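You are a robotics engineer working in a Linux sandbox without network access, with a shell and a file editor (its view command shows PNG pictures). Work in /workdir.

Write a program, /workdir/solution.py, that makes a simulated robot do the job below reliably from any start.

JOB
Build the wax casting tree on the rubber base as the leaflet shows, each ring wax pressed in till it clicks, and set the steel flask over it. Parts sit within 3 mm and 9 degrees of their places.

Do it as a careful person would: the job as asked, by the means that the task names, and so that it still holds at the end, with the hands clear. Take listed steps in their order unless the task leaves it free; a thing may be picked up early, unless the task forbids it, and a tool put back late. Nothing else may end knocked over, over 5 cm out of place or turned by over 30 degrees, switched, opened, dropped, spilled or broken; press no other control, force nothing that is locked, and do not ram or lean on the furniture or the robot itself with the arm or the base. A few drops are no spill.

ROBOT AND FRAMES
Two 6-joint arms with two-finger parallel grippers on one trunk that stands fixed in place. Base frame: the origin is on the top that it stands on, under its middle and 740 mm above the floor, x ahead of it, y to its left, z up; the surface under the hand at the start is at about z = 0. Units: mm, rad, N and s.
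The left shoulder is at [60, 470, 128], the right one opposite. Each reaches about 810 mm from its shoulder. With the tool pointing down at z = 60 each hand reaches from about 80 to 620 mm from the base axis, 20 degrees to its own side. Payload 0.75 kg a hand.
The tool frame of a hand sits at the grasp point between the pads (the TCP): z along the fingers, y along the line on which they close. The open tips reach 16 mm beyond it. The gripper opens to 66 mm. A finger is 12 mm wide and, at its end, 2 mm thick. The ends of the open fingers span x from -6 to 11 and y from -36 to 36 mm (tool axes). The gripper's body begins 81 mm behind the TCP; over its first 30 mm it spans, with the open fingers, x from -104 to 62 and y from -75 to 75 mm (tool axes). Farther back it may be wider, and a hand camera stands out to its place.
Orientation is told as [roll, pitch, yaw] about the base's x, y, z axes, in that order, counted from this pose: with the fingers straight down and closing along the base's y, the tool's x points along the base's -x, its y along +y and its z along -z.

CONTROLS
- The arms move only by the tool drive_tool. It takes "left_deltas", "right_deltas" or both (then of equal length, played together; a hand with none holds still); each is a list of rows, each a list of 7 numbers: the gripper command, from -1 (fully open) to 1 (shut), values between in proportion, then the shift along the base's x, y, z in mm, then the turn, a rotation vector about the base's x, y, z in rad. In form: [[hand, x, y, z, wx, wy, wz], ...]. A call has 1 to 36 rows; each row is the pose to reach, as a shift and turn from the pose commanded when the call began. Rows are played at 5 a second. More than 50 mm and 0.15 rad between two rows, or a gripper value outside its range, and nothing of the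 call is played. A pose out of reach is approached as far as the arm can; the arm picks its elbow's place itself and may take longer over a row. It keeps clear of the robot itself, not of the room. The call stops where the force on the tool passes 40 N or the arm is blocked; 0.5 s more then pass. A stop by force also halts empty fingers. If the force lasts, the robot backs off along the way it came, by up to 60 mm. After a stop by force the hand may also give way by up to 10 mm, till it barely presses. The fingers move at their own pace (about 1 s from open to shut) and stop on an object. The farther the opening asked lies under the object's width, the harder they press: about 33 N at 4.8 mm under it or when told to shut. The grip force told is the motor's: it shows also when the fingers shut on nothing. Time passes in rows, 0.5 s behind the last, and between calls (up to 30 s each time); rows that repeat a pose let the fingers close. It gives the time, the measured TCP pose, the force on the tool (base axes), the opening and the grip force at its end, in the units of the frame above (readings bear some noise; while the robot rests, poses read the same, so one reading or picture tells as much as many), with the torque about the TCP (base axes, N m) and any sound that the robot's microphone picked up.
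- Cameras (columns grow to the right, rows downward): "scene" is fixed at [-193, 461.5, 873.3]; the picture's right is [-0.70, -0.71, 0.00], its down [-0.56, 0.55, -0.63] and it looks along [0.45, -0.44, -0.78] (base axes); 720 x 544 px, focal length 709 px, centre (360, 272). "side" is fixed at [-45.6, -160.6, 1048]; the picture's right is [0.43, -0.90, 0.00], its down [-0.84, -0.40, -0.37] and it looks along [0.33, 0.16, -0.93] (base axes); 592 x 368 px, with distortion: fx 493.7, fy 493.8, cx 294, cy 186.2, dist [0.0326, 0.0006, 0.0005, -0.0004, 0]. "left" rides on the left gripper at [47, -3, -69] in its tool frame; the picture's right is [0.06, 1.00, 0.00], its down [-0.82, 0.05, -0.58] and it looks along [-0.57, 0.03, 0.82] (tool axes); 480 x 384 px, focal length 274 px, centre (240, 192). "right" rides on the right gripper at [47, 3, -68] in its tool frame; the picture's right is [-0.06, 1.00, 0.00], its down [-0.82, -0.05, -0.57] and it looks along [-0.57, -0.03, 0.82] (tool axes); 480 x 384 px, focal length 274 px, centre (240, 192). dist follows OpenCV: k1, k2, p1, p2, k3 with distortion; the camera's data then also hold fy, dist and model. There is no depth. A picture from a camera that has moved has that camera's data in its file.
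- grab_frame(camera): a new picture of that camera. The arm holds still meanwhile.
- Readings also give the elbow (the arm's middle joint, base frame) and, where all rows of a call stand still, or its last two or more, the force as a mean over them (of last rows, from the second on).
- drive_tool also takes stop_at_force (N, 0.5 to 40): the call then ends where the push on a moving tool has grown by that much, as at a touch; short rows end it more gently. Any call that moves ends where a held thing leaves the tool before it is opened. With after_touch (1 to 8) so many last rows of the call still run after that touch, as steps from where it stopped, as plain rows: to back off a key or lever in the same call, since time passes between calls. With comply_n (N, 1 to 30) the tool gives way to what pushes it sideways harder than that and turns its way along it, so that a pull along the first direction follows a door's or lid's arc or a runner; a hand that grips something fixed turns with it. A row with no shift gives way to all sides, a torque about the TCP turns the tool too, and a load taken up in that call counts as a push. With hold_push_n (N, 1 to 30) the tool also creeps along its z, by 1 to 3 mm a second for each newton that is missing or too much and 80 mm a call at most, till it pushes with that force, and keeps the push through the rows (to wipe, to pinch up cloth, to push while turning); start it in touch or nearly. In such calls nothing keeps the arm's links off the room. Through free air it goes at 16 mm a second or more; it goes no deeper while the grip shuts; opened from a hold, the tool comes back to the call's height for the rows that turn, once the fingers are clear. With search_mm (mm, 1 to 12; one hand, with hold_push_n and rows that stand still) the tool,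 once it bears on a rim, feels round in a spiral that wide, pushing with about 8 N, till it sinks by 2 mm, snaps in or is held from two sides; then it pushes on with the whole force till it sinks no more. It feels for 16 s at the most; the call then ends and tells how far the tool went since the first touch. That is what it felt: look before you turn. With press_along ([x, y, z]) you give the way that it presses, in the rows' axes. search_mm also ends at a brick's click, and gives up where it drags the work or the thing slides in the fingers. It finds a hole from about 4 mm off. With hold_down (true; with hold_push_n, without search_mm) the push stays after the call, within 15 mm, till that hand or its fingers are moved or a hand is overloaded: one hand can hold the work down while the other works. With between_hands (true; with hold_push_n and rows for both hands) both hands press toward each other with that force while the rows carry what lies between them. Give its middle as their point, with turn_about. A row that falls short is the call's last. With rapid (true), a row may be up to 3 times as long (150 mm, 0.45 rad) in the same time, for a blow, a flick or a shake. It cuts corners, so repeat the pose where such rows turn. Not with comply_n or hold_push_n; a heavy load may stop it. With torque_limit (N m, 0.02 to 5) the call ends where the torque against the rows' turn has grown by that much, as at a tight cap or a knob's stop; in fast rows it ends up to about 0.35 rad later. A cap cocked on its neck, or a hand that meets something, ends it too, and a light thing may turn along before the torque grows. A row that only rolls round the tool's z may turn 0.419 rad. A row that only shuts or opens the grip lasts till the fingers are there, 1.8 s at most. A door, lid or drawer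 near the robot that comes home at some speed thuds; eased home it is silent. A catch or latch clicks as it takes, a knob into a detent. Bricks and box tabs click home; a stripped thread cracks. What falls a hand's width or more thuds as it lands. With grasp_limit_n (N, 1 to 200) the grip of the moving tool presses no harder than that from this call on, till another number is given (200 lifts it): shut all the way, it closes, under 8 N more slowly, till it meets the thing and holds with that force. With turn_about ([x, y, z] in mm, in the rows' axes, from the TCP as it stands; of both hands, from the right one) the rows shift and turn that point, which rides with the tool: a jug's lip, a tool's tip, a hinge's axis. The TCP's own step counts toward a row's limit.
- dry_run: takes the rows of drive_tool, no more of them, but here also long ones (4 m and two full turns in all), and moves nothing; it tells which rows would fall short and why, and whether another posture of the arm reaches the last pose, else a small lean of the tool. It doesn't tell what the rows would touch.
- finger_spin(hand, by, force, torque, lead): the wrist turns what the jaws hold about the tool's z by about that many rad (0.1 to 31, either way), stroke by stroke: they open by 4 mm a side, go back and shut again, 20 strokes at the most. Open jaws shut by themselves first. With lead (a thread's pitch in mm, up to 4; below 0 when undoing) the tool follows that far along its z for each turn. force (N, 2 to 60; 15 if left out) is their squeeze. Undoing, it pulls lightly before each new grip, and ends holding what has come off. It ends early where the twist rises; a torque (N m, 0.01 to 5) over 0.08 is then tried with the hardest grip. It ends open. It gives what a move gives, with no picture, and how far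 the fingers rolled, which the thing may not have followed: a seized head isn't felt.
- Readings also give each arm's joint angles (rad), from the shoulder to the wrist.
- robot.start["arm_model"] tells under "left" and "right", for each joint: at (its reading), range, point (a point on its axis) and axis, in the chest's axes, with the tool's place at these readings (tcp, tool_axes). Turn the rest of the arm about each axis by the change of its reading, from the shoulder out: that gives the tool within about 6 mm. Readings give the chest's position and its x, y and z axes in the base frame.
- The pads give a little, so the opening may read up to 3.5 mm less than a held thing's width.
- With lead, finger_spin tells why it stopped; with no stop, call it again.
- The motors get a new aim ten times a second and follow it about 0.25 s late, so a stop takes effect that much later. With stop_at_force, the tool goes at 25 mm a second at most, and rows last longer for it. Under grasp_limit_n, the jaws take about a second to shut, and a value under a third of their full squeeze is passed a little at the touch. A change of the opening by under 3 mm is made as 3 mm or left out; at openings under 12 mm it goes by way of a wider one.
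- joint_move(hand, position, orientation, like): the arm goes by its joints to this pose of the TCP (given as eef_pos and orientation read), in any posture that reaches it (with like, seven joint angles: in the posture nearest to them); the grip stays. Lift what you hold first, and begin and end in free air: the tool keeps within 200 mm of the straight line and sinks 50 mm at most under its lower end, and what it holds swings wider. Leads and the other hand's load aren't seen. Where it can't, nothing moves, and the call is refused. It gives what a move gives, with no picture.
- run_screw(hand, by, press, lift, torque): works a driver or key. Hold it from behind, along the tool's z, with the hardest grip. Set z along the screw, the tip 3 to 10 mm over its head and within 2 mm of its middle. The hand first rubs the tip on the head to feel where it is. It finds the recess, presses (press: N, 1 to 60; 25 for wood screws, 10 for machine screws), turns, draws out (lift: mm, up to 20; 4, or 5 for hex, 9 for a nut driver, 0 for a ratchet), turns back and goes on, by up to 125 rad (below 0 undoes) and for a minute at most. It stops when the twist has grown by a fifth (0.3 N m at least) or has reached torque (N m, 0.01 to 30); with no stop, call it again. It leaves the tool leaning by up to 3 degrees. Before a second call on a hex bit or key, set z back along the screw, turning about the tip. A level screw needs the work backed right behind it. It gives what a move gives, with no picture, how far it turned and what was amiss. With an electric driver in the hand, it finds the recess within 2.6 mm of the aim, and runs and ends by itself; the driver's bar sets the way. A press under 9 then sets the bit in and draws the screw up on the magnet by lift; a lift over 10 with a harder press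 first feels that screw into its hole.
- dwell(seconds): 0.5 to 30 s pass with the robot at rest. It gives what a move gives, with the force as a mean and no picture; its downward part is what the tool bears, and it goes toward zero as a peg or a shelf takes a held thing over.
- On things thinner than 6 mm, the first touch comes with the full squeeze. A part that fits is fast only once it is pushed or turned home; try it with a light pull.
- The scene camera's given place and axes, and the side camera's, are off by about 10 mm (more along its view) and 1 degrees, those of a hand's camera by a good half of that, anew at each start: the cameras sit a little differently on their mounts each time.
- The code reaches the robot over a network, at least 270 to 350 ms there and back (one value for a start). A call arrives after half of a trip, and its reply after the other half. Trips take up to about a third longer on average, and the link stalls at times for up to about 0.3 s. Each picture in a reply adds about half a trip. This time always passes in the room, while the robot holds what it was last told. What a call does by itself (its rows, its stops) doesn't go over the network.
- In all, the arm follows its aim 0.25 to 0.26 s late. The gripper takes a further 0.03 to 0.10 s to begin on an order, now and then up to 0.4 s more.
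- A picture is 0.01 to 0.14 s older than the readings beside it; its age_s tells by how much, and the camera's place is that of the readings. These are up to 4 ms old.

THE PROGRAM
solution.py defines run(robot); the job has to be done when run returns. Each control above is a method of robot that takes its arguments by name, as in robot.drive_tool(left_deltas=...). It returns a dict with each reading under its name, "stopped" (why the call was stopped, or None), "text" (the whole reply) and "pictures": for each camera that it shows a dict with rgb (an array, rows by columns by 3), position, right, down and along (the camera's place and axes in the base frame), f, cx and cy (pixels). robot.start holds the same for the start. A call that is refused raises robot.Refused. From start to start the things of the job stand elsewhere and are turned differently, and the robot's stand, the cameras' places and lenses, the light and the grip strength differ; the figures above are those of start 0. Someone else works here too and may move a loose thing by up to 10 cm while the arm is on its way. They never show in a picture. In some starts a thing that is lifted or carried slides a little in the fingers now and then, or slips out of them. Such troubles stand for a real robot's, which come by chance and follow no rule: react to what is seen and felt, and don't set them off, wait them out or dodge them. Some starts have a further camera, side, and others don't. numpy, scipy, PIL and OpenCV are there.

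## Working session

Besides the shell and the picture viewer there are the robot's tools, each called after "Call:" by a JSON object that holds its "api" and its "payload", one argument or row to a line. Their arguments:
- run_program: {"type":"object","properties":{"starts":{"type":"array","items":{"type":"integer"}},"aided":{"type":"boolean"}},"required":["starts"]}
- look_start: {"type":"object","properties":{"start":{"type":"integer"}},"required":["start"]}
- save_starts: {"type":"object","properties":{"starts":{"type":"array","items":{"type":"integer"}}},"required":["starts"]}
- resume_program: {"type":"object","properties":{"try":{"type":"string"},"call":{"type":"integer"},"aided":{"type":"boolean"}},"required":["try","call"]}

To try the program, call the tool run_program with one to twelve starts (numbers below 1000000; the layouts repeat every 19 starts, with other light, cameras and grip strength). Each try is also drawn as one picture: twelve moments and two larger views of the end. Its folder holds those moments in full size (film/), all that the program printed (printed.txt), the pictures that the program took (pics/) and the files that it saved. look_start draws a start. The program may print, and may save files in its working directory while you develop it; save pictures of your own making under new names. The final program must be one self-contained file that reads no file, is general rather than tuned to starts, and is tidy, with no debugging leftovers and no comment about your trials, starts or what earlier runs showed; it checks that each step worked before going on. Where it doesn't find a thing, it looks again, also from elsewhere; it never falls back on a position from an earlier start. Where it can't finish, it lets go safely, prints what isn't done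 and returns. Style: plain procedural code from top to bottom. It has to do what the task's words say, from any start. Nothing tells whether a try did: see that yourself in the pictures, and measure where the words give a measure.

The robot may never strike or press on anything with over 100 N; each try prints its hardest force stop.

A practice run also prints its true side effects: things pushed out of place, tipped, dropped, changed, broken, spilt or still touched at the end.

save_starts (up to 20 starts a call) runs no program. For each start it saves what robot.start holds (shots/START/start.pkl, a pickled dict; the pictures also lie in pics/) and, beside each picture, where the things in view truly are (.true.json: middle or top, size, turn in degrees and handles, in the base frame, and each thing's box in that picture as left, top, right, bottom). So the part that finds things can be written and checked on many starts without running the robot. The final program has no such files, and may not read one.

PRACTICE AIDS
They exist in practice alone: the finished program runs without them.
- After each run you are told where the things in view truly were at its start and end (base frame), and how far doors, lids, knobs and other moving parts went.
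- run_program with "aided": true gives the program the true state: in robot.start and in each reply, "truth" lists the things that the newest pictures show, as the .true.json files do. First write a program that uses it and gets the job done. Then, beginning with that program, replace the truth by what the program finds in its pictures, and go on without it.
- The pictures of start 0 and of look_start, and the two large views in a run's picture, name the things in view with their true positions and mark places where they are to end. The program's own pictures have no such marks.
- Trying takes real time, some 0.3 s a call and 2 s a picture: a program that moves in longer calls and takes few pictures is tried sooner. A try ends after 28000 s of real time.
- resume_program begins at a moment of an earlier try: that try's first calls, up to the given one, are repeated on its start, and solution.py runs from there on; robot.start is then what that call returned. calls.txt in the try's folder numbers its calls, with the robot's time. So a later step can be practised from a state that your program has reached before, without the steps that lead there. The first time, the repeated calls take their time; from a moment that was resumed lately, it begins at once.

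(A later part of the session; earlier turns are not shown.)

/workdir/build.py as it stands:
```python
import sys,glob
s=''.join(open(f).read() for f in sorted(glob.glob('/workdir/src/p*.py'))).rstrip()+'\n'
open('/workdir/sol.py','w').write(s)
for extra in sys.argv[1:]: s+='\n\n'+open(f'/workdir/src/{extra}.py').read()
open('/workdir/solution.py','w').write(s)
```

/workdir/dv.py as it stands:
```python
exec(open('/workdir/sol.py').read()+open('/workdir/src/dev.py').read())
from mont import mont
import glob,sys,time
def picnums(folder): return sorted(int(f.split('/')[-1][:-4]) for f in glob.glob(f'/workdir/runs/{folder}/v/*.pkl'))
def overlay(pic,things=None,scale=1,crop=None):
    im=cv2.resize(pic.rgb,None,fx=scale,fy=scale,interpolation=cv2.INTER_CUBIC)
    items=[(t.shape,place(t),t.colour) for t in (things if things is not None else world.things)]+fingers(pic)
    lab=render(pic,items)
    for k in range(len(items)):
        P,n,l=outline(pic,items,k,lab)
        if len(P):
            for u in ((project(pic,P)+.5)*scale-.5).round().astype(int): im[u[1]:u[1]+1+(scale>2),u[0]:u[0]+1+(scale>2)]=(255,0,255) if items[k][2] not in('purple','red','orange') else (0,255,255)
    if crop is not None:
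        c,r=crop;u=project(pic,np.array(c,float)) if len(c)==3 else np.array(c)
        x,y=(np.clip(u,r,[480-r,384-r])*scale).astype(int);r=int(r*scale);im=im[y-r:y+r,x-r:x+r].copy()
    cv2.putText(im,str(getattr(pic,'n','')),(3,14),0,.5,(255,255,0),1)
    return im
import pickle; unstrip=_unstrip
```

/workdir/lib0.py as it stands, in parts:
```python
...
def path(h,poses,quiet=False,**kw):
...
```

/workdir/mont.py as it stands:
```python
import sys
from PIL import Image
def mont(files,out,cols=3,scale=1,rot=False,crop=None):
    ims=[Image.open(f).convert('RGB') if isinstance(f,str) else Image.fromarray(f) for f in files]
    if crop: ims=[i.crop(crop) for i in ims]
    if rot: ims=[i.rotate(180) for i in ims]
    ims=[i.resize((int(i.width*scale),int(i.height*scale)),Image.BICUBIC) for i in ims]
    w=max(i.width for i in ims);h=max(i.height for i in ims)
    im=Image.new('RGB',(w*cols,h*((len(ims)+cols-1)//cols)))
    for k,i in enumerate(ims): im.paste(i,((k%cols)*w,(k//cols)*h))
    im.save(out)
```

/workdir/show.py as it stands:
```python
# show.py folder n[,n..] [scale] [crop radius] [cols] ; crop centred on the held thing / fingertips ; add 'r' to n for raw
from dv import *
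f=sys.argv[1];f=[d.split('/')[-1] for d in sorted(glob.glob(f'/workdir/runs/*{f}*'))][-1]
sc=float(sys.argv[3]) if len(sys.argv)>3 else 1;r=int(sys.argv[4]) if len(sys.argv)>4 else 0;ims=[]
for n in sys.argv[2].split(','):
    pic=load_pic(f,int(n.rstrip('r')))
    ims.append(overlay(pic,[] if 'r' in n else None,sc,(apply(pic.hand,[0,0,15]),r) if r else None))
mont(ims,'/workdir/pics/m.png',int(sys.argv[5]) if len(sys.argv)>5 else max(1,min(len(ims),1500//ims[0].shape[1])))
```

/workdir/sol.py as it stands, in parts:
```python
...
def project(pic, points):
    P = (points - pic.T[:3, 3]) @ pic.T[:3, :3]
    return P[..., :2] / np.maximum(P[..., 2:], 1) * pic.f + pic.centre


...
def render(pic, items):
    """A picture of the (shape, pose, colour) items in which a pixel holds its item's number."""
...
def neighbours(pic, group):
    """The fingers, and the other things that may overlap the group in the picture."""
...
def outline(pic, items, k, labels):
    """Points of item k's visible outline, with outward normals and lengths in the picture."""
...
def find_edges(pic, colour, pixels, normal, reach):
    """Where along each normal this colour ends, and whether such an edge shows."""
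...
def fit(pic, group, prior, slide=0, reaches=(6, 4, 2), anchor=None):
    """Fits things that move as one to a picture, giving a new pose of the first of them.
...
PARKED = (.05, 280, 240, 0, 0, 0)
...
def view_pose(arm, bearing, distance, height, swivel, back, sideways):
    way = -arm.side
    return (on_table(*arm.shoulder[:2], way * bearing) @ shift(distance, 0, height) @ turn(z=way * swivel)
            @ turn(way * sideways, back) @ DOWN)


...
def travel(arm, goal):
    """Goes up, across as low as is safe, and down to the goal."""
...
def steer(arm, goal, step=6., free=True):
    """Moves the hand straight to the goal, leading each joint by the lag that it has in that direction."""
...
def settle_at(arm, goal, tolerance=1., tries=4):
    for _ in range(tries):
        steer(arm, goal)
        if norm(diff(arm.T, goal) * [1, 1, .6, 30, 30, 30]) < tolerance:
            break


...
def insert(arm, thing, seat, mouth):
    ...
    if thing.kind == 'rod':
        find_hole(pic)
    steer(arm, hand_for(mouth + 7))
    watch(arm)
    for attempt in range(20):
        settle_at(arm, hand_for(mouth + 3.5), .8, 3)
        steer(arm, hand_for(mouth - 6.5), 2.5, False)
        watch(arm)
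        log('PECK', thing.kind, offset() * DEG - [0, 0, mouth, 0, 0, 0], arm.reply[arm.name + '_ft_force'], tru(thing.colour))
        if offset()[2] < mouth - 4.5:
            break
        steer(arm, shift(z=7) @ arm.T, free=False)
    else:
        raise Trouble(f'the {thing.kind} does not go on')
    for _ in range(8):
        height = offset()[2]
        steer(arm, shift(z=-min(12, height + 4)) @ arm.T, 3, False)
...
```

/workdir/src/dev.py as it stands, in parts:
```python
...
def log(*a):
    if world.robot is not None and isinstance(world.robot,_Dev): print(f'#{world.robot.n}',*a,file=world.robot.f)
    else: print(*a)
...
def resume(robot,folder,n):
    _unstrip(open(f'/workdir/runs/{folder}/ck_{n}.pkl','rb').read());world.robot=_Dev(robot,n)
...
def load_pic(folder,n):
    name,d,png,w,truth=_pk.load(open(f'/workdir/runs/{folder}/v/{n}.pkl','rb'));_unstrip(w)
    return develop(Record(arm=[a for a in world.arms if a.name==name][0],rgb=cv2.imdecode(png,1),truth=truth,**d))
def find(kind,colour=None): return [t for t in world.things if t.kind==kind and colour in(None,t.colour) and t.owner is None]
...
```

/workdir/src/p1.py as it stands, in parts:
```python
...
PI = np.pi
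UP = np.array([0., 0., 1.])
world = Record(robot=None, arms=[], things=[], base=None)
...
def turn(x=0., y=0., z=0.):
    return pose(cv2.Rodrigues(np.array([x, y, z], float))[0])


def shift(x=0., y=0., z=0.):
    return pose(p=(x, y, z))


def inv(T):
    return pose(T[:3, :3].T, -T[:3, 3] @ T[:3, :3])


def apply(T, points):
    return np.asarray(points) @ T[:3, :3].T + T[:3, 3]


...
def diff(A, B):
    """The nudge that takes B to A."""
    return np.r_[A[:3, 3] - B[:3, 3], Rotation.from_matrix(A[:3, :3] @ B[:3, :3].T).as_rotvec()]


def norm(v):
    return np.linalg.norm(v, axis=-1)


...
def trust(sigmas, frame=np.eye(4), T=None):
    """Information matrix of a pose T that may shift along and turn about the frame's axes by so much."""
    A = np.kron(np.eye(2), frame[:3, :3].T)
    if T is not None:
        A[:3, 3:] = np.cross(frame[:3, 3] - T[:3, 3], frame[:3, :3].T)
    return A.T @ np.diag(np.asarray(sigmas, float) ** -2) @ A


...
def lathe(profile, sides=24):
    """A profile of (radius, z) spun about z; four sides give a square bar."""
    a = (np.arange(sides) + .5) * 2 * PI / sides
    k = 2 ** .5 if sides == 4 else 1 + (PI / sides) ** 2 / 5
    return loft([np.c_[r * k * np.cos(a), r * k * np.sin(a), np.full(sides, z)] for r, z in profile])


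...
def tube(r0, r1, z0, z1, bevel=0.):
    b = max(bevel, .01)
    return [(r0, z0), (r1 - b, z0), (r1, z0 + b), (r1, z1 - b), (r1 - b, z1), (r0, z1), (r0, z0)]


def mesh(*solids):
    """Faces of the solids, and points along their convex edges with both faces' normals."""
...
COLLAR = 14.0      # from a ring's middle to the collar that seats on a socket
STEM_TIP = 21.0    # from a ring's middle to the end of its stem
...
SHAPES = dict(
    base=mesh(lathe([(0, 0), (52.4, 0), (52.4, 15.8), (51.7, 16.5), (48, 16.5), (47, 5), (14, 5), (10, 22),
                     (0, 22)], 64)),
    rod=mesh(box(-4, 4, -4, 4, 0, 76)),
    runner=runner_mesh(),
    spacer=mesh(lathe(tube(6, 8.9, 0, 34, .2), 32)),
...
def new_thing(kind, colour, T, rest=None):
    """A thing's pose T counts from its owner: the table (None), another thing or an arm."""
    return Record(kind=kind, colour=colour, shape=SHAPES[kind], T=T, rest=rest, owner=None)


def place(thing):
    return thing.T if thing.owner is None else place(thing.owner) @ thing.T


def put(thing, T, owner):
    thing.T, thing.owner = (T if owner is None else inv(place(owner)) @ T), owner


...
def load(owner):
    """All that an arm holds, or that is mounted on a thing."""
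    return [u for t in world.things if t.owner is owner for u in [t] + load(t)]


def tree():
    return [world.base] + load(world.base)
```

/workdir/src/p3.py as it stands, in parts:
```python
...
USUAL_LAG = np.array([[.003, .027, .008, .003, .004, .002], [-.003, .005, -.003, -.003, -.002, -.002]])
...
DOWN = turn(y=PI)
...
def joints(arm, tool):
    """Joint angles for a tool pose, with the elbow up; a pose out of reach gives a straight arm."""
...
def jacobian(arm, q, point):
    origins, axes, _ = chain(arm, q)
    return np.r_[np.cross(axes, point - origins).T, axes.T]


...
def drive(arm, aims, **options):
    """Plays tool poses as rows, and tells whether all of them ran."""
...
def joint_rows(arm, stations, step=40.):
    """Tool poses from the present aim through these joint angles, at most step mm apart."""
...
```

View /workdir/pics/m.png

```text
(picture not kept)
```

```bash
cd /workdir
cat > k1.py <<'EOF'
from dv import *
rows=[]
for f in sorted(glob.glob('runs/0[12]*_start*/v/*.pkl')):
    try: name,d,png,w,truth=pickle.load(open(f,'rb'))
    except Exception: continue
    unstrip(w);arm=[a for a in world.arms if a.name==name][0]
    if not arm.aim_known: continue
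    q=joints(arm,arm.read);qa=joints(arm,arm.aim)
    J=jacobian(arm,q,arm.read[:3,3]);J[:3]/=1000
    tau=J.T@np.r_[arm.reply[name+'_ft_force'],arm.reply[name+'_torque']]
    rows.append((f,q-qa,tau))
D=np.array([r[1] for r in rows]);T=np.array([r[2] for r in rows]);print(len(D))
im=np.full((600,1200,3),255,np.uint8)
for j in range(6):
    k,c=np.polyfit(D[:,j],T[:,j],1);print(j,'k',round(k,1),'c',round(c,2),'r',round(np.corrcoef(D[:,j],T[:,j])[0,1],2),'dq',np.percentile(D[:,j]*1000,[2,50,98]),'tau',np.percentile(T[:,j],[2,50,98]))
    x0,y0=400*(j%3),300*(j//3);sx=180/abs(D[:,j]).max();sy=130/abs(T[:,j]).max()
    cv2.line(im,(x0+10,y0+150),(x0+390,y0+150),(200,200,200));cv2.line(im,(x0+200,y0+10),(x0+200,y0+290),(200,200,200))
    for a,b in zip(D[:,j],T[:,j]): cv2.circle(im,(int(x0+200+a*sx),int(y0+150-b*sy)),2,(0,0,200),-1)
    cv2.putText(im,f'j{j} {abs(D[:,j]).max()*1000:.0f}mrad {abs(T[:,j]).max():.1f}Nm',(x0+5,y0+15),0,.5,(0,0,0))
cv2.imwrite('pics/m.png',im)
EOF
python3 k1.py
```

```text
248
0 k 8.2 c 0.01 r 0.1 dq [-7.53  0.25  6.21] tau [-0.51  0.01  0.56]
1 k 102.3 c -1.79 r 0.63 dq [-2.61  7.28 36.43] tau [-5.34 -0.69  2.75]
2 k 89.5 c -0.89 r 0.46 dq [-13.15   3.14  22.91] tau [-4.1  -1.03  3.33]
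3 k 26.1 c 0.01 r 0.52 dq [-6.52  1.13  6.85] tau [-0.31  0.04  0.37]
4 k 9.3 c 0.0 r 0.06 dq [-10.87   1.58  14.03] tau [-2.53 -0.01  2.43]
5 k -0.1 c 0.0 r -0.01 dq [-9.81 -0.04  8.85] tau [-0.06  0.01  0.07]
```

View /workdir/pics/m.png

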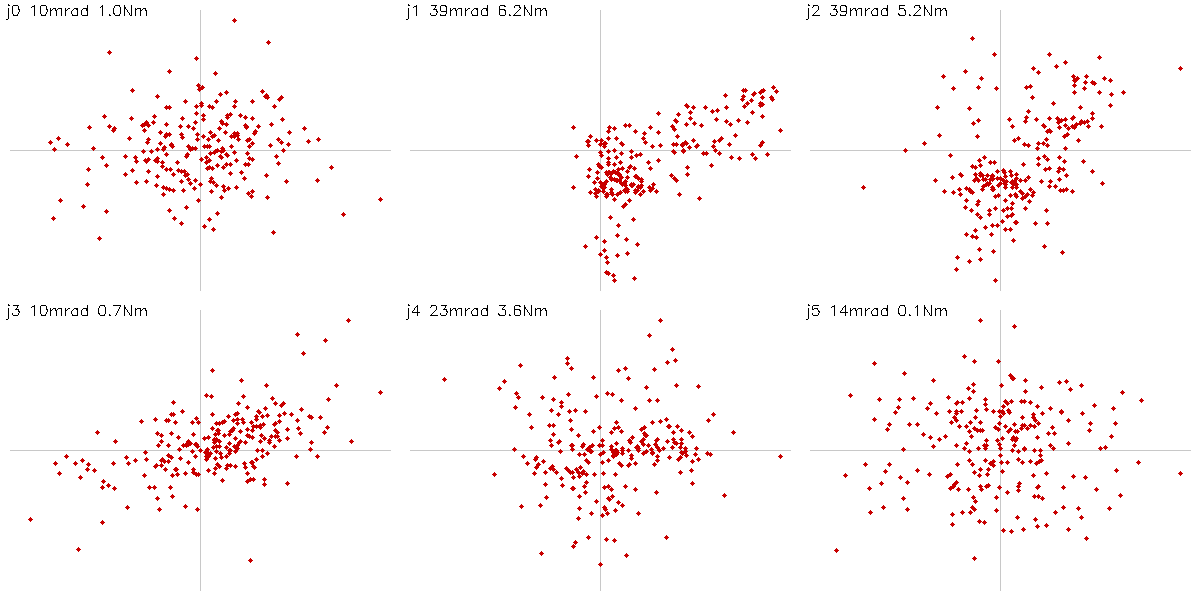

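```bash
cd /workdir && cat > src/e1.py <<'EOF'
def run(robot):
    resume(robot,'021_start0',198)
    arm=world.arms[0];n=arm.name
    for x,y in ((130,60),(330,330)):
        G=shift(x,y,0)@turn(z=-1.2)@DOWN
        travel(arm,shift(z=25)@G);settle_at(arm,shift(z=4)@G,.8,2)
        q0=joints(arm,arm.aim);qr0=joints(arm,arm.read);J=jacobian(arm,qr0,arm.T[:3,3]);log('Jz',J[2],'lag',(qr0-q0)*1e3)
        out=np.r_[G[:2,3]-arm.shoulder[:2],0];out/=norm(out)
        for ratio in (1,1.6,.5):
          for f in (2,5,8,11,14,17,20,24,28,32,0):
            if f and arm.reply[n+'_ft_force'][2]>27: continue
            q=q0-J[2]*f/1000/np.array([43,265,227/ratio,10,37,10])
            drive(arm,joint_rows(arm,[q]*4))
            F=np.array(arm.reply[n+'_mean force']);d=diff(arm.T,G)
            log(ratio,f,'Fz %.1f Fr %.1f z %.1f r %.1f tilt %.1f'%(F[2],F@out,d[2],d[:3]@out,57.3*d[3:]@np.cross(UP,out)),((joints(arm,arm.read)-q-qr0+q0)*1e3).round(),arm.reply['stopped'] or '')
        steer(arm,shift(z=30)@G)
EOF
python3 build.py dev e1
```

```text
(no output)
```

Call:
{"api": "resume_program", "payload": {
  "try": "021_start0",
  "call": 198,
  "aided": true
}}

```text
start 0: the program ran to its end; ended at 429 s after 72 calls; force stops 0; side effects: none; picture: runs/022_start0/film.png
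truly, at the start (base frame, mm): rubber sprue base middle [222.0, 23.0, 11.0], turned -16.0 degrees; red sprue rod middle [360.0, 120.0, 42.0], turned -90.0 degrees; orange wax runner middle [100.0, 189.0, 6.0], turned 65.0 degrees; red wax spacer middle [405.0, -145.0, 17.0], turned 177.0 degrees; yellow wax runner middle [442.0, 409.0, 6.0], turned -158.0 degrees; steel casting flask middle [372.0, -364.0, 60.0], turned -162.0 degrees; blue ring wax middle [270.0, 310.0, 25.0], turned 0.0 degrees; blue ring wax middle [270.0, 270.0, 25.0], turned 0.0 degrees; blue ring wax middle [270.0, 230.0, 25.0], turned 0.0 degrees; blue ring wax middle [270.0, 190.0, 25.0], turned 0.0 degrees; green ring wax middle [247.0, -87.0, 4.0], turned 140.0 degrees; green ring wax middle [416.0, -50.0, 4.0], turned -109.0 degrees; green ring wax middle [116.0, -90.0, 4.0], turned 36.0 degrees; green ring wax middle [407.0, 3.0, 4.0], turned -64.0 degrees; purple ring wax middle [311.0, -221.0, 5.0], turned -68.0 degrees; casting leaflet middle [586.0, 73.0, 133.0], turned -84.0 degrees
truly, at the end (base frame, mm): rubber sprue base middle [221.0, 22.0, 11.0], turned -16.0 degrees; red sprue rod middle [221.0, 22.0, 44.0], turned 73.0 degrees; orange wax runner middle [221.0, 22.0, 28.0], turned -18.0 degrees; red wax spacer middle [405.0, -145.0, 17.0], turned 177.0 degrees; yellow wax runner middle [442.0, 409.0, 6.0], turned -158.0 degrees; steel casting flask middle [372.0, -364.0, 60.0], turned -162.0 degrees; blue ring wax middle [270.0, 310.0, 25.0], turned 0.0 degrees; blue ring wax middle [270.0, 270.0, 25.0], turned 0.0 degrees; blue ring wax middle [195.0, 31.0, 44.0], turned 158.0 degrees; blue ring wax middle [248.0, 14.0, 44.0], turned -16.0 degrees; green ring wax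 middle [247.0, -87.0, 4.0], turned 140.0 degrees; green ring wax middle [416.0, -50.0, 4.0], turned -109.0 degrees; green ring wax middle [116.0, -90.0, 4.0], turned 36.0 degrees; green ring wax middle [407.0, 3.0, 4.0], turned -64.0 degrees; purple ring wax middle [311.0, -221.0, 5.0], turned -68.0 degrees; casting leaflet middle [586.0, 73.0, 133.0], turned -84.0 degrees
```

```bash
cd /workdir && cat runs/022_start0/log.txt | sed 's/\. / /g;s/  */ /g' | cut -c5-250 | head -100
```

```text
 Jz [ -0 -418.73 -250.18 1.55 2.6 0.03] lag [ 5.93 11.39 9.54 -1.97 -3.89 10.82]
 1 2 Fz 1.0 Fr -2.5 z 5.5 r 2.8 tilt -0.4 [-0 -3 -3 0 0 -0.] 
 1 5 Fz 2.1 Fr -2.7 z 4.1 r 1.3 tilt 0.1 [-1 -5 -5 4 5 -4.] 
 1 8 Fz 3.9 Fr 1.6 z 2.6 r -0.0 tilt 0.2 [-3 -9 -3 4 1 -4.] 
 1 11 Fz 8.0 Fr 1.4 z 2.1 r -0.4 tilt 0.3 [ -4 -13 -7 6 2 -6.] 
 1 14 Fz 8.9 Fr -3.1 z 2.0 r -0.4 tilt 0.4 [ -2 -17 -11 2 4 -4.] 
 1 17 Fz 14.1 Fr -2.4 z 2.1 r -0.5 tilt 0.4 [ -2 -22 -14 2 4 -6.] 
 1 20 Fz 18.3 Fr -3.4 z 2.1 r -0.5 tilt 0.4 [ -1 -26 -18 1 5 -5.] 
 1 24 Fz 22.1 Fr -2.0 z 2.0 r -0.5 tilt 0.4 [ -1 -32 -22 1 5 -5.] 
 1 28 Fz 24.1 Fr -5.3 z 2.0 r -0.5 tilt 0.4 [ -1 -38 -26 2 6 -5.] 
 1 32 Fz 28.7 Fr -5.2 z 2.1 r -0.5 tilt 0.4 [ -1 -45 -31 3 6 -5.] 
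 1 0 Fz 1.1 Fr -3.7 z 2.2 r 0.1 tilt 0.3 [-4 5 4 5 2 -8.] 
 1.6 2 Fz 0.3 Fr 2.0 z 2.0 r 0.4 tilt 0.2 [ -7 3 1 5 0 -11.] 
 1.6 5 Fz 2.3 Fr 2.5 z 1.9 r 0.2 tilt 0.2 [ -7 -2 -4 6 -0 -12.] 
 1.6 8 Fz 5.8 Fr -0.9 z 1.9 r 0.2 tilt 0.2 [ -7 -7 -9 6 0 -12.] 
 1.6 11 Fz 10.4 Fr 2.5 z 1.8 r 0.1 tilt 0.3 [ -5 -11 -15 3 2 -11.] 
 1.6 14 Fz 12.6 Fr 2.8 z 1.8 r -0.1 tilt 0.0 [ -5 -19 -15 2 -4 -16.] 
 1.6 17 Fz 16.2 Fr 3.9 z 1.7 r -0.1 tilt 0.0 [ -4 -24 -20 -0 -5 -16.] 
 1.6 20 Fz 18.8 Fr 3.8 z 1.7 r -0.1 tilt 0.0 [ -5 -28 -26 3 -4 -18.] 
 1.6 24 Fz 21.4 Fr 7.8 z 1.8 r -0.1 tilt 0.0 [ -5 -35 -33 3 -4 -18.] 
 1.6 28 Fz 27.9 Fr 7.5 z 1.8 r -0.1 tilt 0.0 [ -5 -41 -40 4 -3 -18.] 
 1.6 0 Fz -1.8 Fr -6.3 z 3.7 r 0.5 tilt 0.3 [ -4 4 1 -0 7 -10.] 
 0.5 2 Fz 0.3 Fr -4.7 z 3.8 r 0.9 tilt 0.2 [ -4 0 -0 0 5 -11.] 
 0.5 5 Fz 2.0 Fr 2.8 z 3.7 r 1.9 tilt -0.2 [ -3 -5 -0 0 -2 -10.] 
 0.5 8 Fz 3.1 Fr -0.7 z 3.2 r 1.5 tilt 0.0 [ -4 -8 -3 4 1 -14.] 
 0.5 11 Fz 6.3 Fr -2.8 z 2.0 r 1.0 tilt 0.2 [ -5 -10 -5 6 2 -16.] 
 0.5 14 Fz 7.9 Fr 0.3 z 2.0 r 1.0 tilt 0.2 [ -5 -15 -7 7 2 -16.] 
 0.5 17 Fz 10.7 Fr -3.9 z 1.9 r 1.1 tilt 0.2 [ -2 -20 -7 2 1 -11.] 
 0.5 20 Fz 14.0 Fr -2.9 z 1.9 r 1.0 tilt 0.3 [ -2 -23 -11 2 4 -10.] 
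 0.5 24 Fz 17.9 Fr -7.5 z 1.9 r 1.0 tilt 0.3 [ -2 -30 -13 2 4 -10.] 
 0.5 28 Fz 23.5 Fr -5.3 z 1.9 r 1.0 tilt 0.3 [ -2 -36 -15 3 4 -10.] 
 0.5 32 Fz 28.6 Fr -8.7 z 1.9 r 1.0 tilt 0.3 [ -2 -42 -17 3 5 -10.] 
 0.5 0 Fz -2.1 Fr -3.7 z 2.0 r 1.3 tilt 0.3 [ -7 9 -2 4 5 -10.] 
 Jz [ -0 -305 -219.62 4.06 2.73 0.05] lag [ -5.7 3.65 12.38 3.11 2.96 -10.92]
 1 2 Fz 2.4 Fr -3.1 z 4.7 r 1.7 tilt -0.3 [ 2 -2 -3 1 -2 4.] 
 1 5 Fz 2.1 Fr -3.6 z 3.4 r 1.3 tilt -0.1 [ 5 -1 -6 1 -3 7.] 
 1 8 Fz 1.8 Fr -3.1 z 1.9 r 0.4 tilt 0.3 [ 4 1 -8 2 -2 7.] 
 1 11 Fz 4.1 Fr 0.4 z 1.4 r 0.4 tilt 0.3 [ 5 -1 -12 2 -2 9.] 
 1 14 Fz 8.9 Fr 2.1 z 0.5 r 0.1 tilt 0.5 [ 4 -1 -15 4 -2 8.] 
 1 17 Fz 11.2 Fr 1.3 z 0.5 r 0.1 tilt 0.5 [ 6 -5 -17 1 -2 12.] 
 1 20 Fz 13.8 Fr 4.2 z 0.4 r 0.2 tilt 0.4 [ 5 -9 -19 4 -4 10.] 
 1 24 Fz 16.2 Fr 3.4 z 0.4 r 0.1 tilt 0.4 [ 5 -14 -23 6 -4 10.] 
 1 28 Fz 20.0 Fr 4.3 z 0.4 r 0.1 tilt 0.4 [ 5 -18 -27 7 -3 10.] 
 1 32 Fz 24.9 Fr 2.2 z 0.4 r 0.1 tilt 0.4 [ 5 -23 -30 9 -3 10.] 
 1 0 Fz -4.6 Fr -1.3 z 0.9 r 0.5 tilt 0.4 [ 5 14 -2 -4 -3 8.] 
 1.6 2 Fz -2.9 Fr 4.1 z 1.1 r 0.6 tilt 0.3 [ 6 11 -5 -2 -3 8.] 
 1.6 5 Fz -0.4 Fr 6.0 z 0.7 r 0.3 tilt 0.3 [ 6 7 -7 1 -6 6.] 
 1.6 8 Fz 3.0 Fr 3.4 z 0.6 r 0.0 tilt 0.3 [ 5 3 -10 3 -7 6.] 
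 1.6 11 Fz 4.9 Fr 4.5 z 0.6 r -0.1 tilt 0.3 [ 6 -1 -15 4 -7 5.] 
 1.6 14 Fz 10.6 Fr 5.0 z 0.4 r -0.3 tilt 0.3 [ 6 -4 -19 1 -6 6.] 
 1.6 17 Fz 14.2 Fr 2.9 z 0.3 r -0.3 tilt 0.3 [ 6 -7 -24 2 -6 8.] 
 1.6 20 Fz 16.8 Fr 3.7 z 0.3 r -0.4 tilt 0.3 [ 6 -11 -28 3 -6 7.] 
 1.6 24 Fz 23.8 Fr 9.3 z 0.3 r -0.7 tilt 0.3 [ 6 -17 -32 3 -8 7.] 
 1.6 28 Fz 26.9 Fr 9.3 z 0.3 r -0.6 tilt 0.2 [ 7 -22 -37 3 -9 10.] 
 1.6 0 Fz -0.6 Fr -5.0 z 2.7 r 2.7 tilt -0.1 [ 6 10 -5 -1 -4 11.] 
 0.5 2 Fz 0.3 Fr -3.0 z 2.8 r 3.0 tilt -0.1 [ 6 8 -7 -0 -4 11.] 
 0.5 5 Fz 0.7 Fr -2.8 z 2.9 r 3.1 tilt -0.2 [ 6 4 -8 -1 -5 10.] 
 0.5 8 Fz 3.5 Fr -2.2 z 1.9 r 2.7 tilt 0.1 [ 6 4 -10 2 -3 9.] 
 0.5 11 Fz 3.6 Fr 0.9 z 1.4 r 2.6 tilt 0.1 [ 5 2 -11 3 -5 8.] 
 0.5 14 Fz 5.9 Fr -5.1 z 0.5 r 2.4 tilt 0.2 [ 5 1 -12 3 -6 9.] 
 0.5 17 Fz 8.5 Fr 2.0 z 0.5 r 2.4 tilt 0.2 [ 5 -2 -14 4 -5 9.] 
 0.5 20 Fz 12.7 Fr 3.3 z 0.4 r 2.2 tilt 0.1 [ 7 -6 -14 3 -7 10.] 
 0.5 24 Fz 17.1 Fr 3.9 z 0.4 r 2.2 tilt 0.1 [ 7 -11 -16 4 -6 10.] 
 0.5 28 Fz 17.5 Fr 3.4 z 0.3 r 2.2 tilt 0.1 [ 7 -16 -17 5 -7 10.] 
 0.5 32 Fz 20.0 Fr -3.2 z 0.3 r 2.2 tilt 0.2 [ 8 -20 -20 5 -6 13.] 
 0.5 0 Fz -5.6 Fr 1.7 z 0.7 r 0.4 tilt 0.7 [ 7 17 -6 -5 3 9.] 
```

```bash
cd /workdir
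grep -E '^#(177|179|223|225)' runs/021_start0/replies.txt | cut -c1-140; python3 - <<'EOF'
import json
d=json.load(open('/workdir/shots/0/pics/000_scene.true.json')) if __import__('os').path.exists('/workdir/shots/0/pics/000_scene.true.json') else None
import glob
f=glob.glob('/workdir/shots/0/**/*scene*.true.json',recursive=True);print(f)
d=json.load(open(f[0]));d=d if isinstance(d,list) else d.get('things',d)
seen=set()
for t in d:
    if t['name'] not in seen: seen.add(t['name']);print({k:v for k,v in t.items() if k not in('box',)})
EOF
python3 show.py 021 288,288r,267,180 2.6 95 3 >/dev/null; ls runs/021_start0/v | tr '\n' ' '
```

```text
#177 t266.8 drive {'left_deltas': 2} [275.7, 231.0, 46.3] F[2.6, -1.8, 3.8] o6.4 g20.3 
#179 t269.8 drive {'left_deltas': 8} [276.7, 230.8, 80.9] F[1.0, -0.7, -7.3] o6.4 g19.2 
#223 t347.9 drive {'left_deltas': 2} [273.9, 309.9, 47.5] F[2.2, -2.0, 4.2] o6.4 g21.9 
#225 t350.9 drive {'left_deltas': 8} [275.5, 309.6, 83.1] F[1.0, -0.7, -7.5] o6.4 g21.3 
['/workdir/shots/0/pics/000_scene.true.json']
{'name': 'rubber sprue base', 'centre': [222.0, 23.0, 11.0], 'size': [105.0, 105.0, 22.0], 'yaw': -16.0, 'tilt': 0, 'foot_top_z': [0.0, 22.0]}
{'name': 'red sprue rod', 'centre': [360.0, 120.0, 42.0], 'size': [8.0, 8.0, 76.0], 'yaw': -90.0, 'tilt': 0, 'foot_top_z': [4.0, 80.0]}
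{'name': 'orange wax runner', 'centre': [100.0, 189.0, 6.0], 'size': [66.0, 66.0, 12.0], 'yaw': 65.0, 'tilt': 0, 'foot_top_z': [0.0, 12.0]}
{'name': 'red wax spacer', 'centre': [405.0, -145.0, 17.0], 'size': [18.0, 18.0, 34.0], 'yaw': 177.0, 'tilt': 0, 'foot_top_z': [0.0, 34.0]}
{'name': 'yellow wax runner', 'centre': [442.0, 409.0, 6.0], 'size': [66.0, 66.0, 12.0], 'yaw': -158.0, 'tilt': 0, 'foot_top_z': [0.0, 12.0]}
{'name': 'steel casting flask', 'centre': [372.0, -364.0, 60.0], 'size': [90.0, 90.0, 120.0], 'yaw': -162.0, 'tilt': 0, 'foot_top_z': [0.0, 120.0]}
{'name': 'blue ring wax', 'centre': [270.0, 310.0, 25.0], 'size': [22.0, 8.0, 31.0], 'yaw': 0.0, 'tilt': 0, 'foot_top_z': [9.0, 40.0]}
{'name': 'green ring wax', 'centre': [247.0, -87.0, 4.0], 'size': [22.0, 10.0, 32.0], 'yaw': 140.0, 'tilt': 87, 'foot_top_z': [-2.0, 10.0]}
{'name': 'purple ring wax', 'centre': [311.0, -221.0, 5.0], 'size': [22.0, 14.0, 36.0], 'yaw': -68.0, 'tilt': 82, 'foot_top_z': [-4.0, 15.0]}
{'name': 'casting leaflet', 'centre': [586.0, 73.0, 133.0], 'size': [420.0, 193.0, 265.0], 'yaw': -84.0, 'tilt': 0, 'foot_top_z': [0.0, 265.0]}
169.pkl 171.pkl 175.pkl 178.pkl 180.pkl 182.pkl 184.pkl 187.pkl 190.pkl 193.pkl 195.pkl 200.pkl 205.pkl 210.pkl 213.pkl 217.pkl 219.pkl 221.pkl 224.pkl 226.pkl 228.pkl 230.pkl 233.pkl 236.pkl 240.pkl 245.pkl 250.pkl 253.pkl 255.pkl 257.pkl 259.pkl 264.pkl 267.pkl 270.pkl 272.pkl 275.pkl 280.pkl 285.pkl 288.pkl 
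```

```bash
cd /workdir
cat >> dv.py <<'EOF'
def misses(pic,thing,reach=2):
    items=[(thing.shape,place(thing),thing.colour)]+neighbours(pic,[thing])
    P,n,l=outline(pic,items,0,render(pic,items))
    if not len(P): return np.zeros((0,3)),np.zeros(0),np.zeros(0)
    u=project(pic,P);e,ok=find_edges(pic,thing.colour,u,n,reach)
    return apply(inv(place(thing)),P)[ok],((e-u)*n).sum(1)[ok],(apply(inv(pic.T),P)[:,2]/pic.f)[ok]
EOF
cat > k2.py <<'EOF'
from dv import *
def ring2(inner,outer,hw,bev):
    band = apply(turn(x=PI / 2), lathe(tube(inner, outer, -hw, hw, bev), 40))
    stem = lathe([(0, -STEM_TIP), (1.5, -STEM_TIP), (2, 2.5 - STEM_TIP), (2, -COLLAR), (3.6, -COLLAR),(3.6, -11.7), (2.6, -11.7), (2.6, -10.2), (0, -10.2)], 16)
    return mesh(band,stem)
for dims in ((8.4,10.8,3.85,.65),(8.5,10.7,3.75,.65),(8.5,10.7,3.75,.3),(8.5,10.6,3.6,.3),(8.5,10.5,3.5,.3),(8.5,10.7,3.5,.3)):
  SHAPES['blue']=ring2(*dims);out=[];sc=[];rms=[]
  for n in (190,193,195,236,267,270,272,187,233,264):
    pic=load_pic('021_start0',n);run_=[t for t in tree() if t.kind=='runner'][0]
    r=fit(pic,[run_],trust([4,4,4,.05,.05,.1]),10,(8,6,4,2));put(run_,r.T,world.base)
    for t in load(pic.arm) or [t for t in tree() if t.kind=='blue']:
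        f=fit(pic,[t],trust([3,3,10,.02,.02,.2]),0,(8,6,4,3,2));put(t,f.T,t.owner)
        if f.length>90:
            out.append((inv(r.T)@f.T)[2,3]-26);sc.append(f.score);rms.append(np.mean(np.minimum(abs(misses(pic,t)[1]),1)))
  print(dims,np.array(out).round(1),'score %.3f mad %.3f'%(np.mean(sc),np.mean(rms)))
EOF
python3 k2.py
```

```text
(8.4, 10.8, 3.85, 0.65) [-5.1 -3.6 -3.5 -3.5 -3.  -5.4 -4.3 -4.6 -3.6 -3.8 -5.3 -2.4 -3.6 -3.6 -4.5 -3.5 -2.8 -3.2 -3.1 -2.9] score 0.926 mad 0.328
(8.5, 10.7, 3.75, 0.65) [-3.5 -2.1 -2.  -2.2 -1.8 -3.8 -2.5 -2.5 -1.9 -1.9 -3.7 -2.6 -2.4 -3.5 -2.7 -1.5 -1.9 -2.2 -1.8] score 0.937 mad 0.294
(8.5, 10.7, 3.75, 0.3) [-3.7 -3.1 -3.  -3.4 -2.8 -4.8 -2.8 -3.5 -3.1 -2.3 -3.9 -3.2 -3.1 -3.8 -3.3 -2.  -2.2 -2.5 -2. ] score 0.936 mad 0.358
(8.5, 10.6, 3.6, 0.3) [-1.6 -1.5 -1.5 -1.9 -1.5 -2.8 -1.1 -1.  -1.6 -0.1 -2.2 -1.8 -1.8 -2.5 -2.  -1.  -0.6 -0.9 -0.6] score 0.940 mad 0.318
(8.5, 10.5, 3.5, 0.3) [-0.1  0.1  0.1 -0.7 -0.2 -1.2  0.2  0.8 -0.2  1.3 -0.7  0.1 -0.1 -1.4 -1.   0.   0.3  0.1  0.5] score 0.954 mad 0.308
(8.5, 10.7, 3.5, 0.3) [-1.5 -1.5 -1.6 -2.2 -1.7 -3.2 -1.5  0.  -1.9 -0.3 -2.8 -1.5 -1.6 -3.  -2.5 -1.4  1.2 -1.1 -0.7] score 0.932 mad 0.334
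```

```bash
cd /workdir && sed -i 's/^for dims in .*/for dims in ((8.5,10.7,3.75,.9),(8.5,10.6,3.75,.7),(8.5,10.6,3.6,.6),(8.5,10.6,3.5,.6),(8.5,10.5,3.5,.5),(8.5,10.7,3.5,.6),(8.3,10.6,3.5,.6),(8.7,10.6,3.5,.6),(8.7,10.7,3.5,.7),(8.5,10.6,3.4,.6)):/; s/print(dims,np.array(out).round(1)/print(dims,np.round([np.mean(out),np.std(out)],2),np.array(out[-3:]).round(1)/' k2.py && python3 k2.py; python3 show.py 021 272r,221r 4 90 2
```

```text
(8.5, 10.7, 3.75, 0.9) [-1.78  0.7 ] [-1.6 -2.  -1.4] score 0.946 mad 0.286
(8.5, 10.6, 3.75, 0.7) [-1.57  0.63] [-1.3 -1.5 -1.2] score 0.947 mad 0.291
(8.5, 10.6, 3.6, 0.6) [-0.84  0.59] [-0.5 -0.9 -0.4] score 0.947 mad 0.277
(8.5, 10.6, 3.5, 0.6) [-0.19  0.77] [ 1.2 -0.3 -0. ] score 0.954 mad 0.305
(8.5, 10.5, 3.5, 0.5) [0.3  0.64] [0.6 0.2 0.6] score 0.955 mad 0.289
(8.5, 10.7, 3.5, 0.6) [-0.87  1.  ] [ 1.9 -0.8 -0.6] score 0.947 mad 0.318
(8.3, 10.6, 3.5, 0.6) [-0.25  0.7 ] [ 0.1 -0.3 -0.1] score 0.954 mad 0.307
(8.7, 10.6, 3.5, 0.6) [-0.18  0.75] [ 1.1 -0.3 -0. ] score 0.952 mad 0.303
(8.7, 10.7, 3.5, 0.7) [-0.64  0.89] [ 1.2 -0.6 -0.6] score 0.948 mad 0.327
(8.5, 10.6, 3.4, 0.6) [0.42 1.16] [3.5 0.4 0.4] score 0.945 mad 0.354
```

View /workdir/pics/m.png

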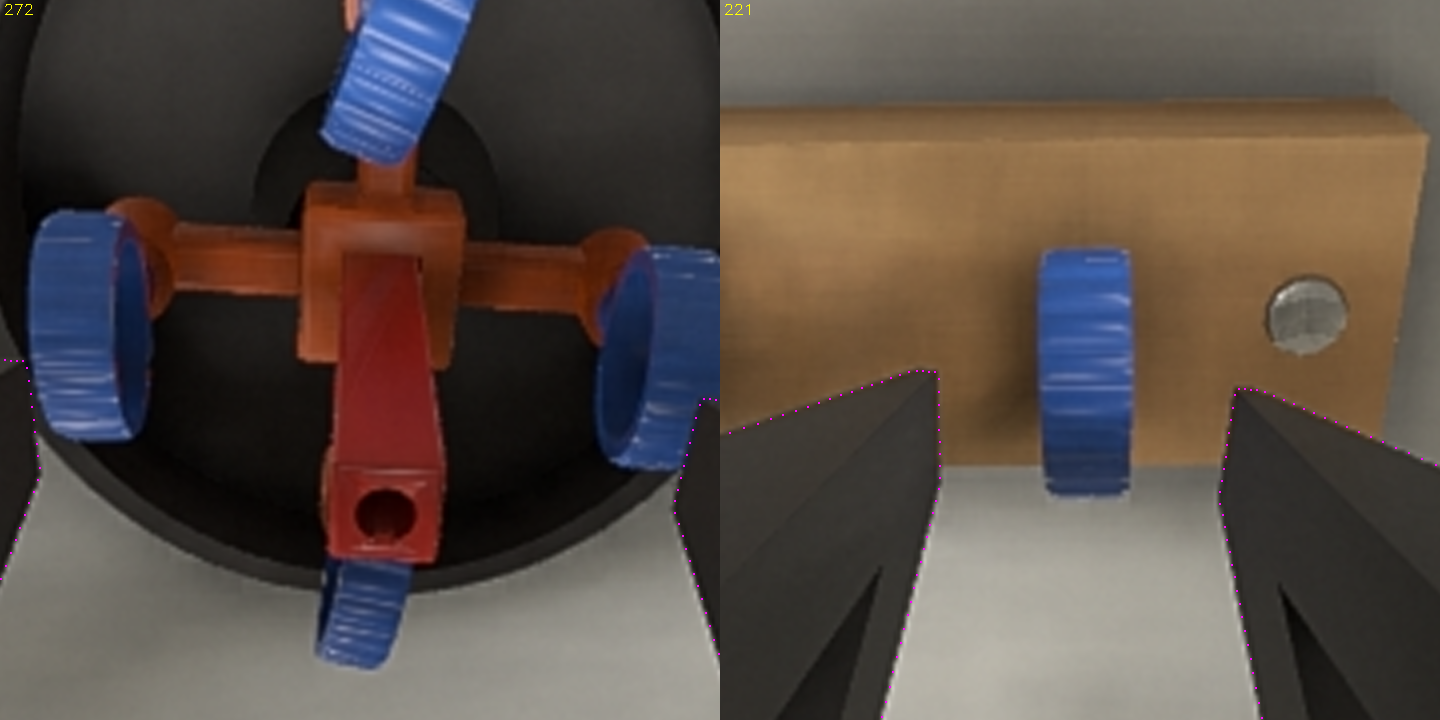

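```bash
cd /workdir && cat u1.py u2.py src/surv.py | cut -c1-200; ls runs | tr '\n' ' '; ls *.pkl cache 2>/dev/null
```

```text
import sys,pickle,glob,time
from sol import *
import sol
np.set_printoptions(precision=1,suppress=True,linewidth=200)
NAMES={'rubber sprue base':('base','black'),'red sprue rod':('rod','red'),'orange wax runner':('runner','orange'),'red wax spacer':('spacer','red'),'yellow wax runner':('runner','yellow'),'steel casti
def load(k):
    f=sorted(glob.glob(f'runs/*_start{k}/survey.pkl'))[-1]
    world.arms,pics,truth=pickle.load(open(f,'rb'));world.things=[]
    return pics,truth
def compare(truth):
    out=[]
    for t in truth:
        key=NAMES.get(t['name'])
        if not key: continue
        c=np.array(t['centre'],float)
        cand=[(norm((apply(place(u),u.shape.middle)-c)[:2]),u) for u in world.things if (u.kind,u.colour)==key]
        if not cand: out.append(key[0]+':NONE');continue
        d,u=min(cand,key=lambda x:x[0])
        s=f'{key[0][:3]}:{d:.1f}'
        if u.kind in('green','purple','runner','rod','blue'):
            per=RESTS[u.kind][u.rest][1]
            e=(yaw_of(u.T)-np.radians(t['yaw'])+per/2)%per-per/2
            s+=f'/{np.degrees(e):.0f}'
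        out.append(s)
    return ' '.join(out)
if __name__=='__main__':
  for k in map(int,sys.argv[1:]):
    pics,truth=load(k);t0=time.time()
    understand(pics)
    print(k,f'{time.time()-t0:.0f}s',compare(truth),[t.kind[0] for t in world.things if t.colour=='wood'],flush=True)
    print('   ',[ (TIPS@a.camera)[:3,3] for a in world.arms],[a.errors[10:13] for a in world.arms])
    pickle.dump((world.arms,[(t.kind,t.colour,t.T,t.rest) for t in world.things]),open(f'shots/{k}/world.pkl','wb'))
from u1 import *
from mont import mont
def restore(k):
    pics,truth=load(k)
    arms,th=pickle.load(open(f'shots/{k}/world.pkl','rb'))
    for a,b in zip(world.arms,arms): a.__dict__.update(b.__dict__)
    world.things=[new_thing(*t) for t in th]
    for p in pics: locate_camera(p);develop(p)
    return pics,truth
def overlay(pic,things=None,scale=1):
    im=cv2.resize(pic.rgb,None,fx=scale,fy=scale,interpolation=cv2.INTER_CUBIC)
    items=[(t.shape,place(t),t.colour) for t in (things or world.things)]+fingers(pic)
    lab=render(pic,items)
    for k in range(len(items)):
        P,n,l=outline(pic,items,k,lab)
        if len(P):
            for u in ((project(pic,P)+.5)*scale-.5).round().astype(int): im[u[1],u[0]]=(255,0,255) if items[k][2] not in('purple','red') else (0,255,255)
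    return im
if __name__=='__main__':
    pics,truth=restore(int(sys.argv[1]))
    mont([overlay(pics[int(i)]) for i in sys.argv[2:]],'pics/m.png',3)
def run(robot):
    import pickle
    world.robot=robot;world.arms=[new_arm(n,robot.start) for n in('left','right')]
    for arm in world.arms:
        pin_aim(arm);drive(arm,joint_rows(arm,[joints_for(arm,view_pose(arm,*PARKED))]))
    pics=[]
    for arm in world.arms:
        for v in VIEWS+[PARKED]:
            drive(arm,joint_rows(arm,[joints_for(arm,view_pose(arm,*v))]*2))
            if v is not PARKED: pics.append(look(arm))
    for p in pics: del p.luma,p.chroma,p.masks
    pickle.dump((world.arms,pics,robot.start['truth']),open('survey.pkl','wb'))
002_start0 003_start0 004_start0 005_start0 006_start0 007_start0 007_start10 007_start6 008_start0 009_start0 009_start1 009_start2 009_start3 009_start4 009_start5 009_start6 009_start7 009_start8 009_start9 010_start10 010_start11 010_start12 010_start13 010_start14 010_start15 010_start16 010_start17 010_start18 011_start0 011_start7 012_start0 013_start0 014_start0 015_start0 016_start0 017_start0 018_start0 019_start0 020_start0 021_start0 022_start0 
```

```bash
cd /workdir && cat > lay.py <<'EOF'
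from dv import *
def layout(k):
    world.arms,th=pickle.load(open(f'shots/{k}/world.pkl','rb'))
    world.things=[new_thing(*t) for t in th];world.base=find('base')[0]
    for a in world.arms: a.owner=None;a.lag=USUAL_LAG.copy();a.T=view_pose(a,*PARKED)
COL=dict(black=(0,0,0),red=(220,0,0),orange=(255,130,0),yellow=(200,200,0),blue=(0,60,255),green=(0,160,0),purple=(160,0,200),wood=(200,160,110),steel=(120,120,120))
def draw(k,s=.27):
    im=np.full((int(720*s),int(1120*s),3),255,np.uint8);uv=lambda p:(int((560-p[1])*s),int((640-p[0])*s))
    for a in world.arms: cv2.circle(im,uv(a.shoulder),int(560*s),(210,210,210))
    for t in sorted(world.things,key=lambda t:t.colour!='wood'):
        for p in apply(place(t),t.shape.cloud): cv2.circle(im,uv(p),0,COL.get(t.colour,(190,190,220)))
    cv2.putText(im,str(k),(3,16),0,.6,(0,0,0),2);return im
if __name__=='__main__':
    ims=[]
    for k in range(19):
        layout(k);ims.append(draw(k));print(k,world.base.T[:2,3].round(),[int(norm(world.base.T[:2,3]-a.shoulder[:2])) for a in world.arms],end='; ')
    mont(ims,'pics/m.png',5)
EOF
python3 lay.py
```

```text
0 [225.  23.] [476, 519]; 1 [294.  15.] [511, 538]; 2 [139. 231.] [251, 705]; 3 [143. -81.] [556, 398]; 4 [303.   4.] [525, 532]; 5 [333.   7.] [537, 549]; 6 [294.  -4.] [528, 521]; 7 [289.  34.] [492, 553]; 8 [138. -40.] [515, 437]; 9 [209.  15.] [479, 507]; 10 [260.  66.] [450, 572]; 11 [311.   4.] [528, 536]; 12 [320. -33.] [566, 508]; 13 [246.  29.] [478, 532]; 14 [ 349. -171.] [703, 415]; 15 [326. -75.] [606, 476]; 16 [ 386. -157.] [706, 451]; 17 [  66. -142.] [612, 327]; 18 [  27. -132.] [603, 339]; 
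```

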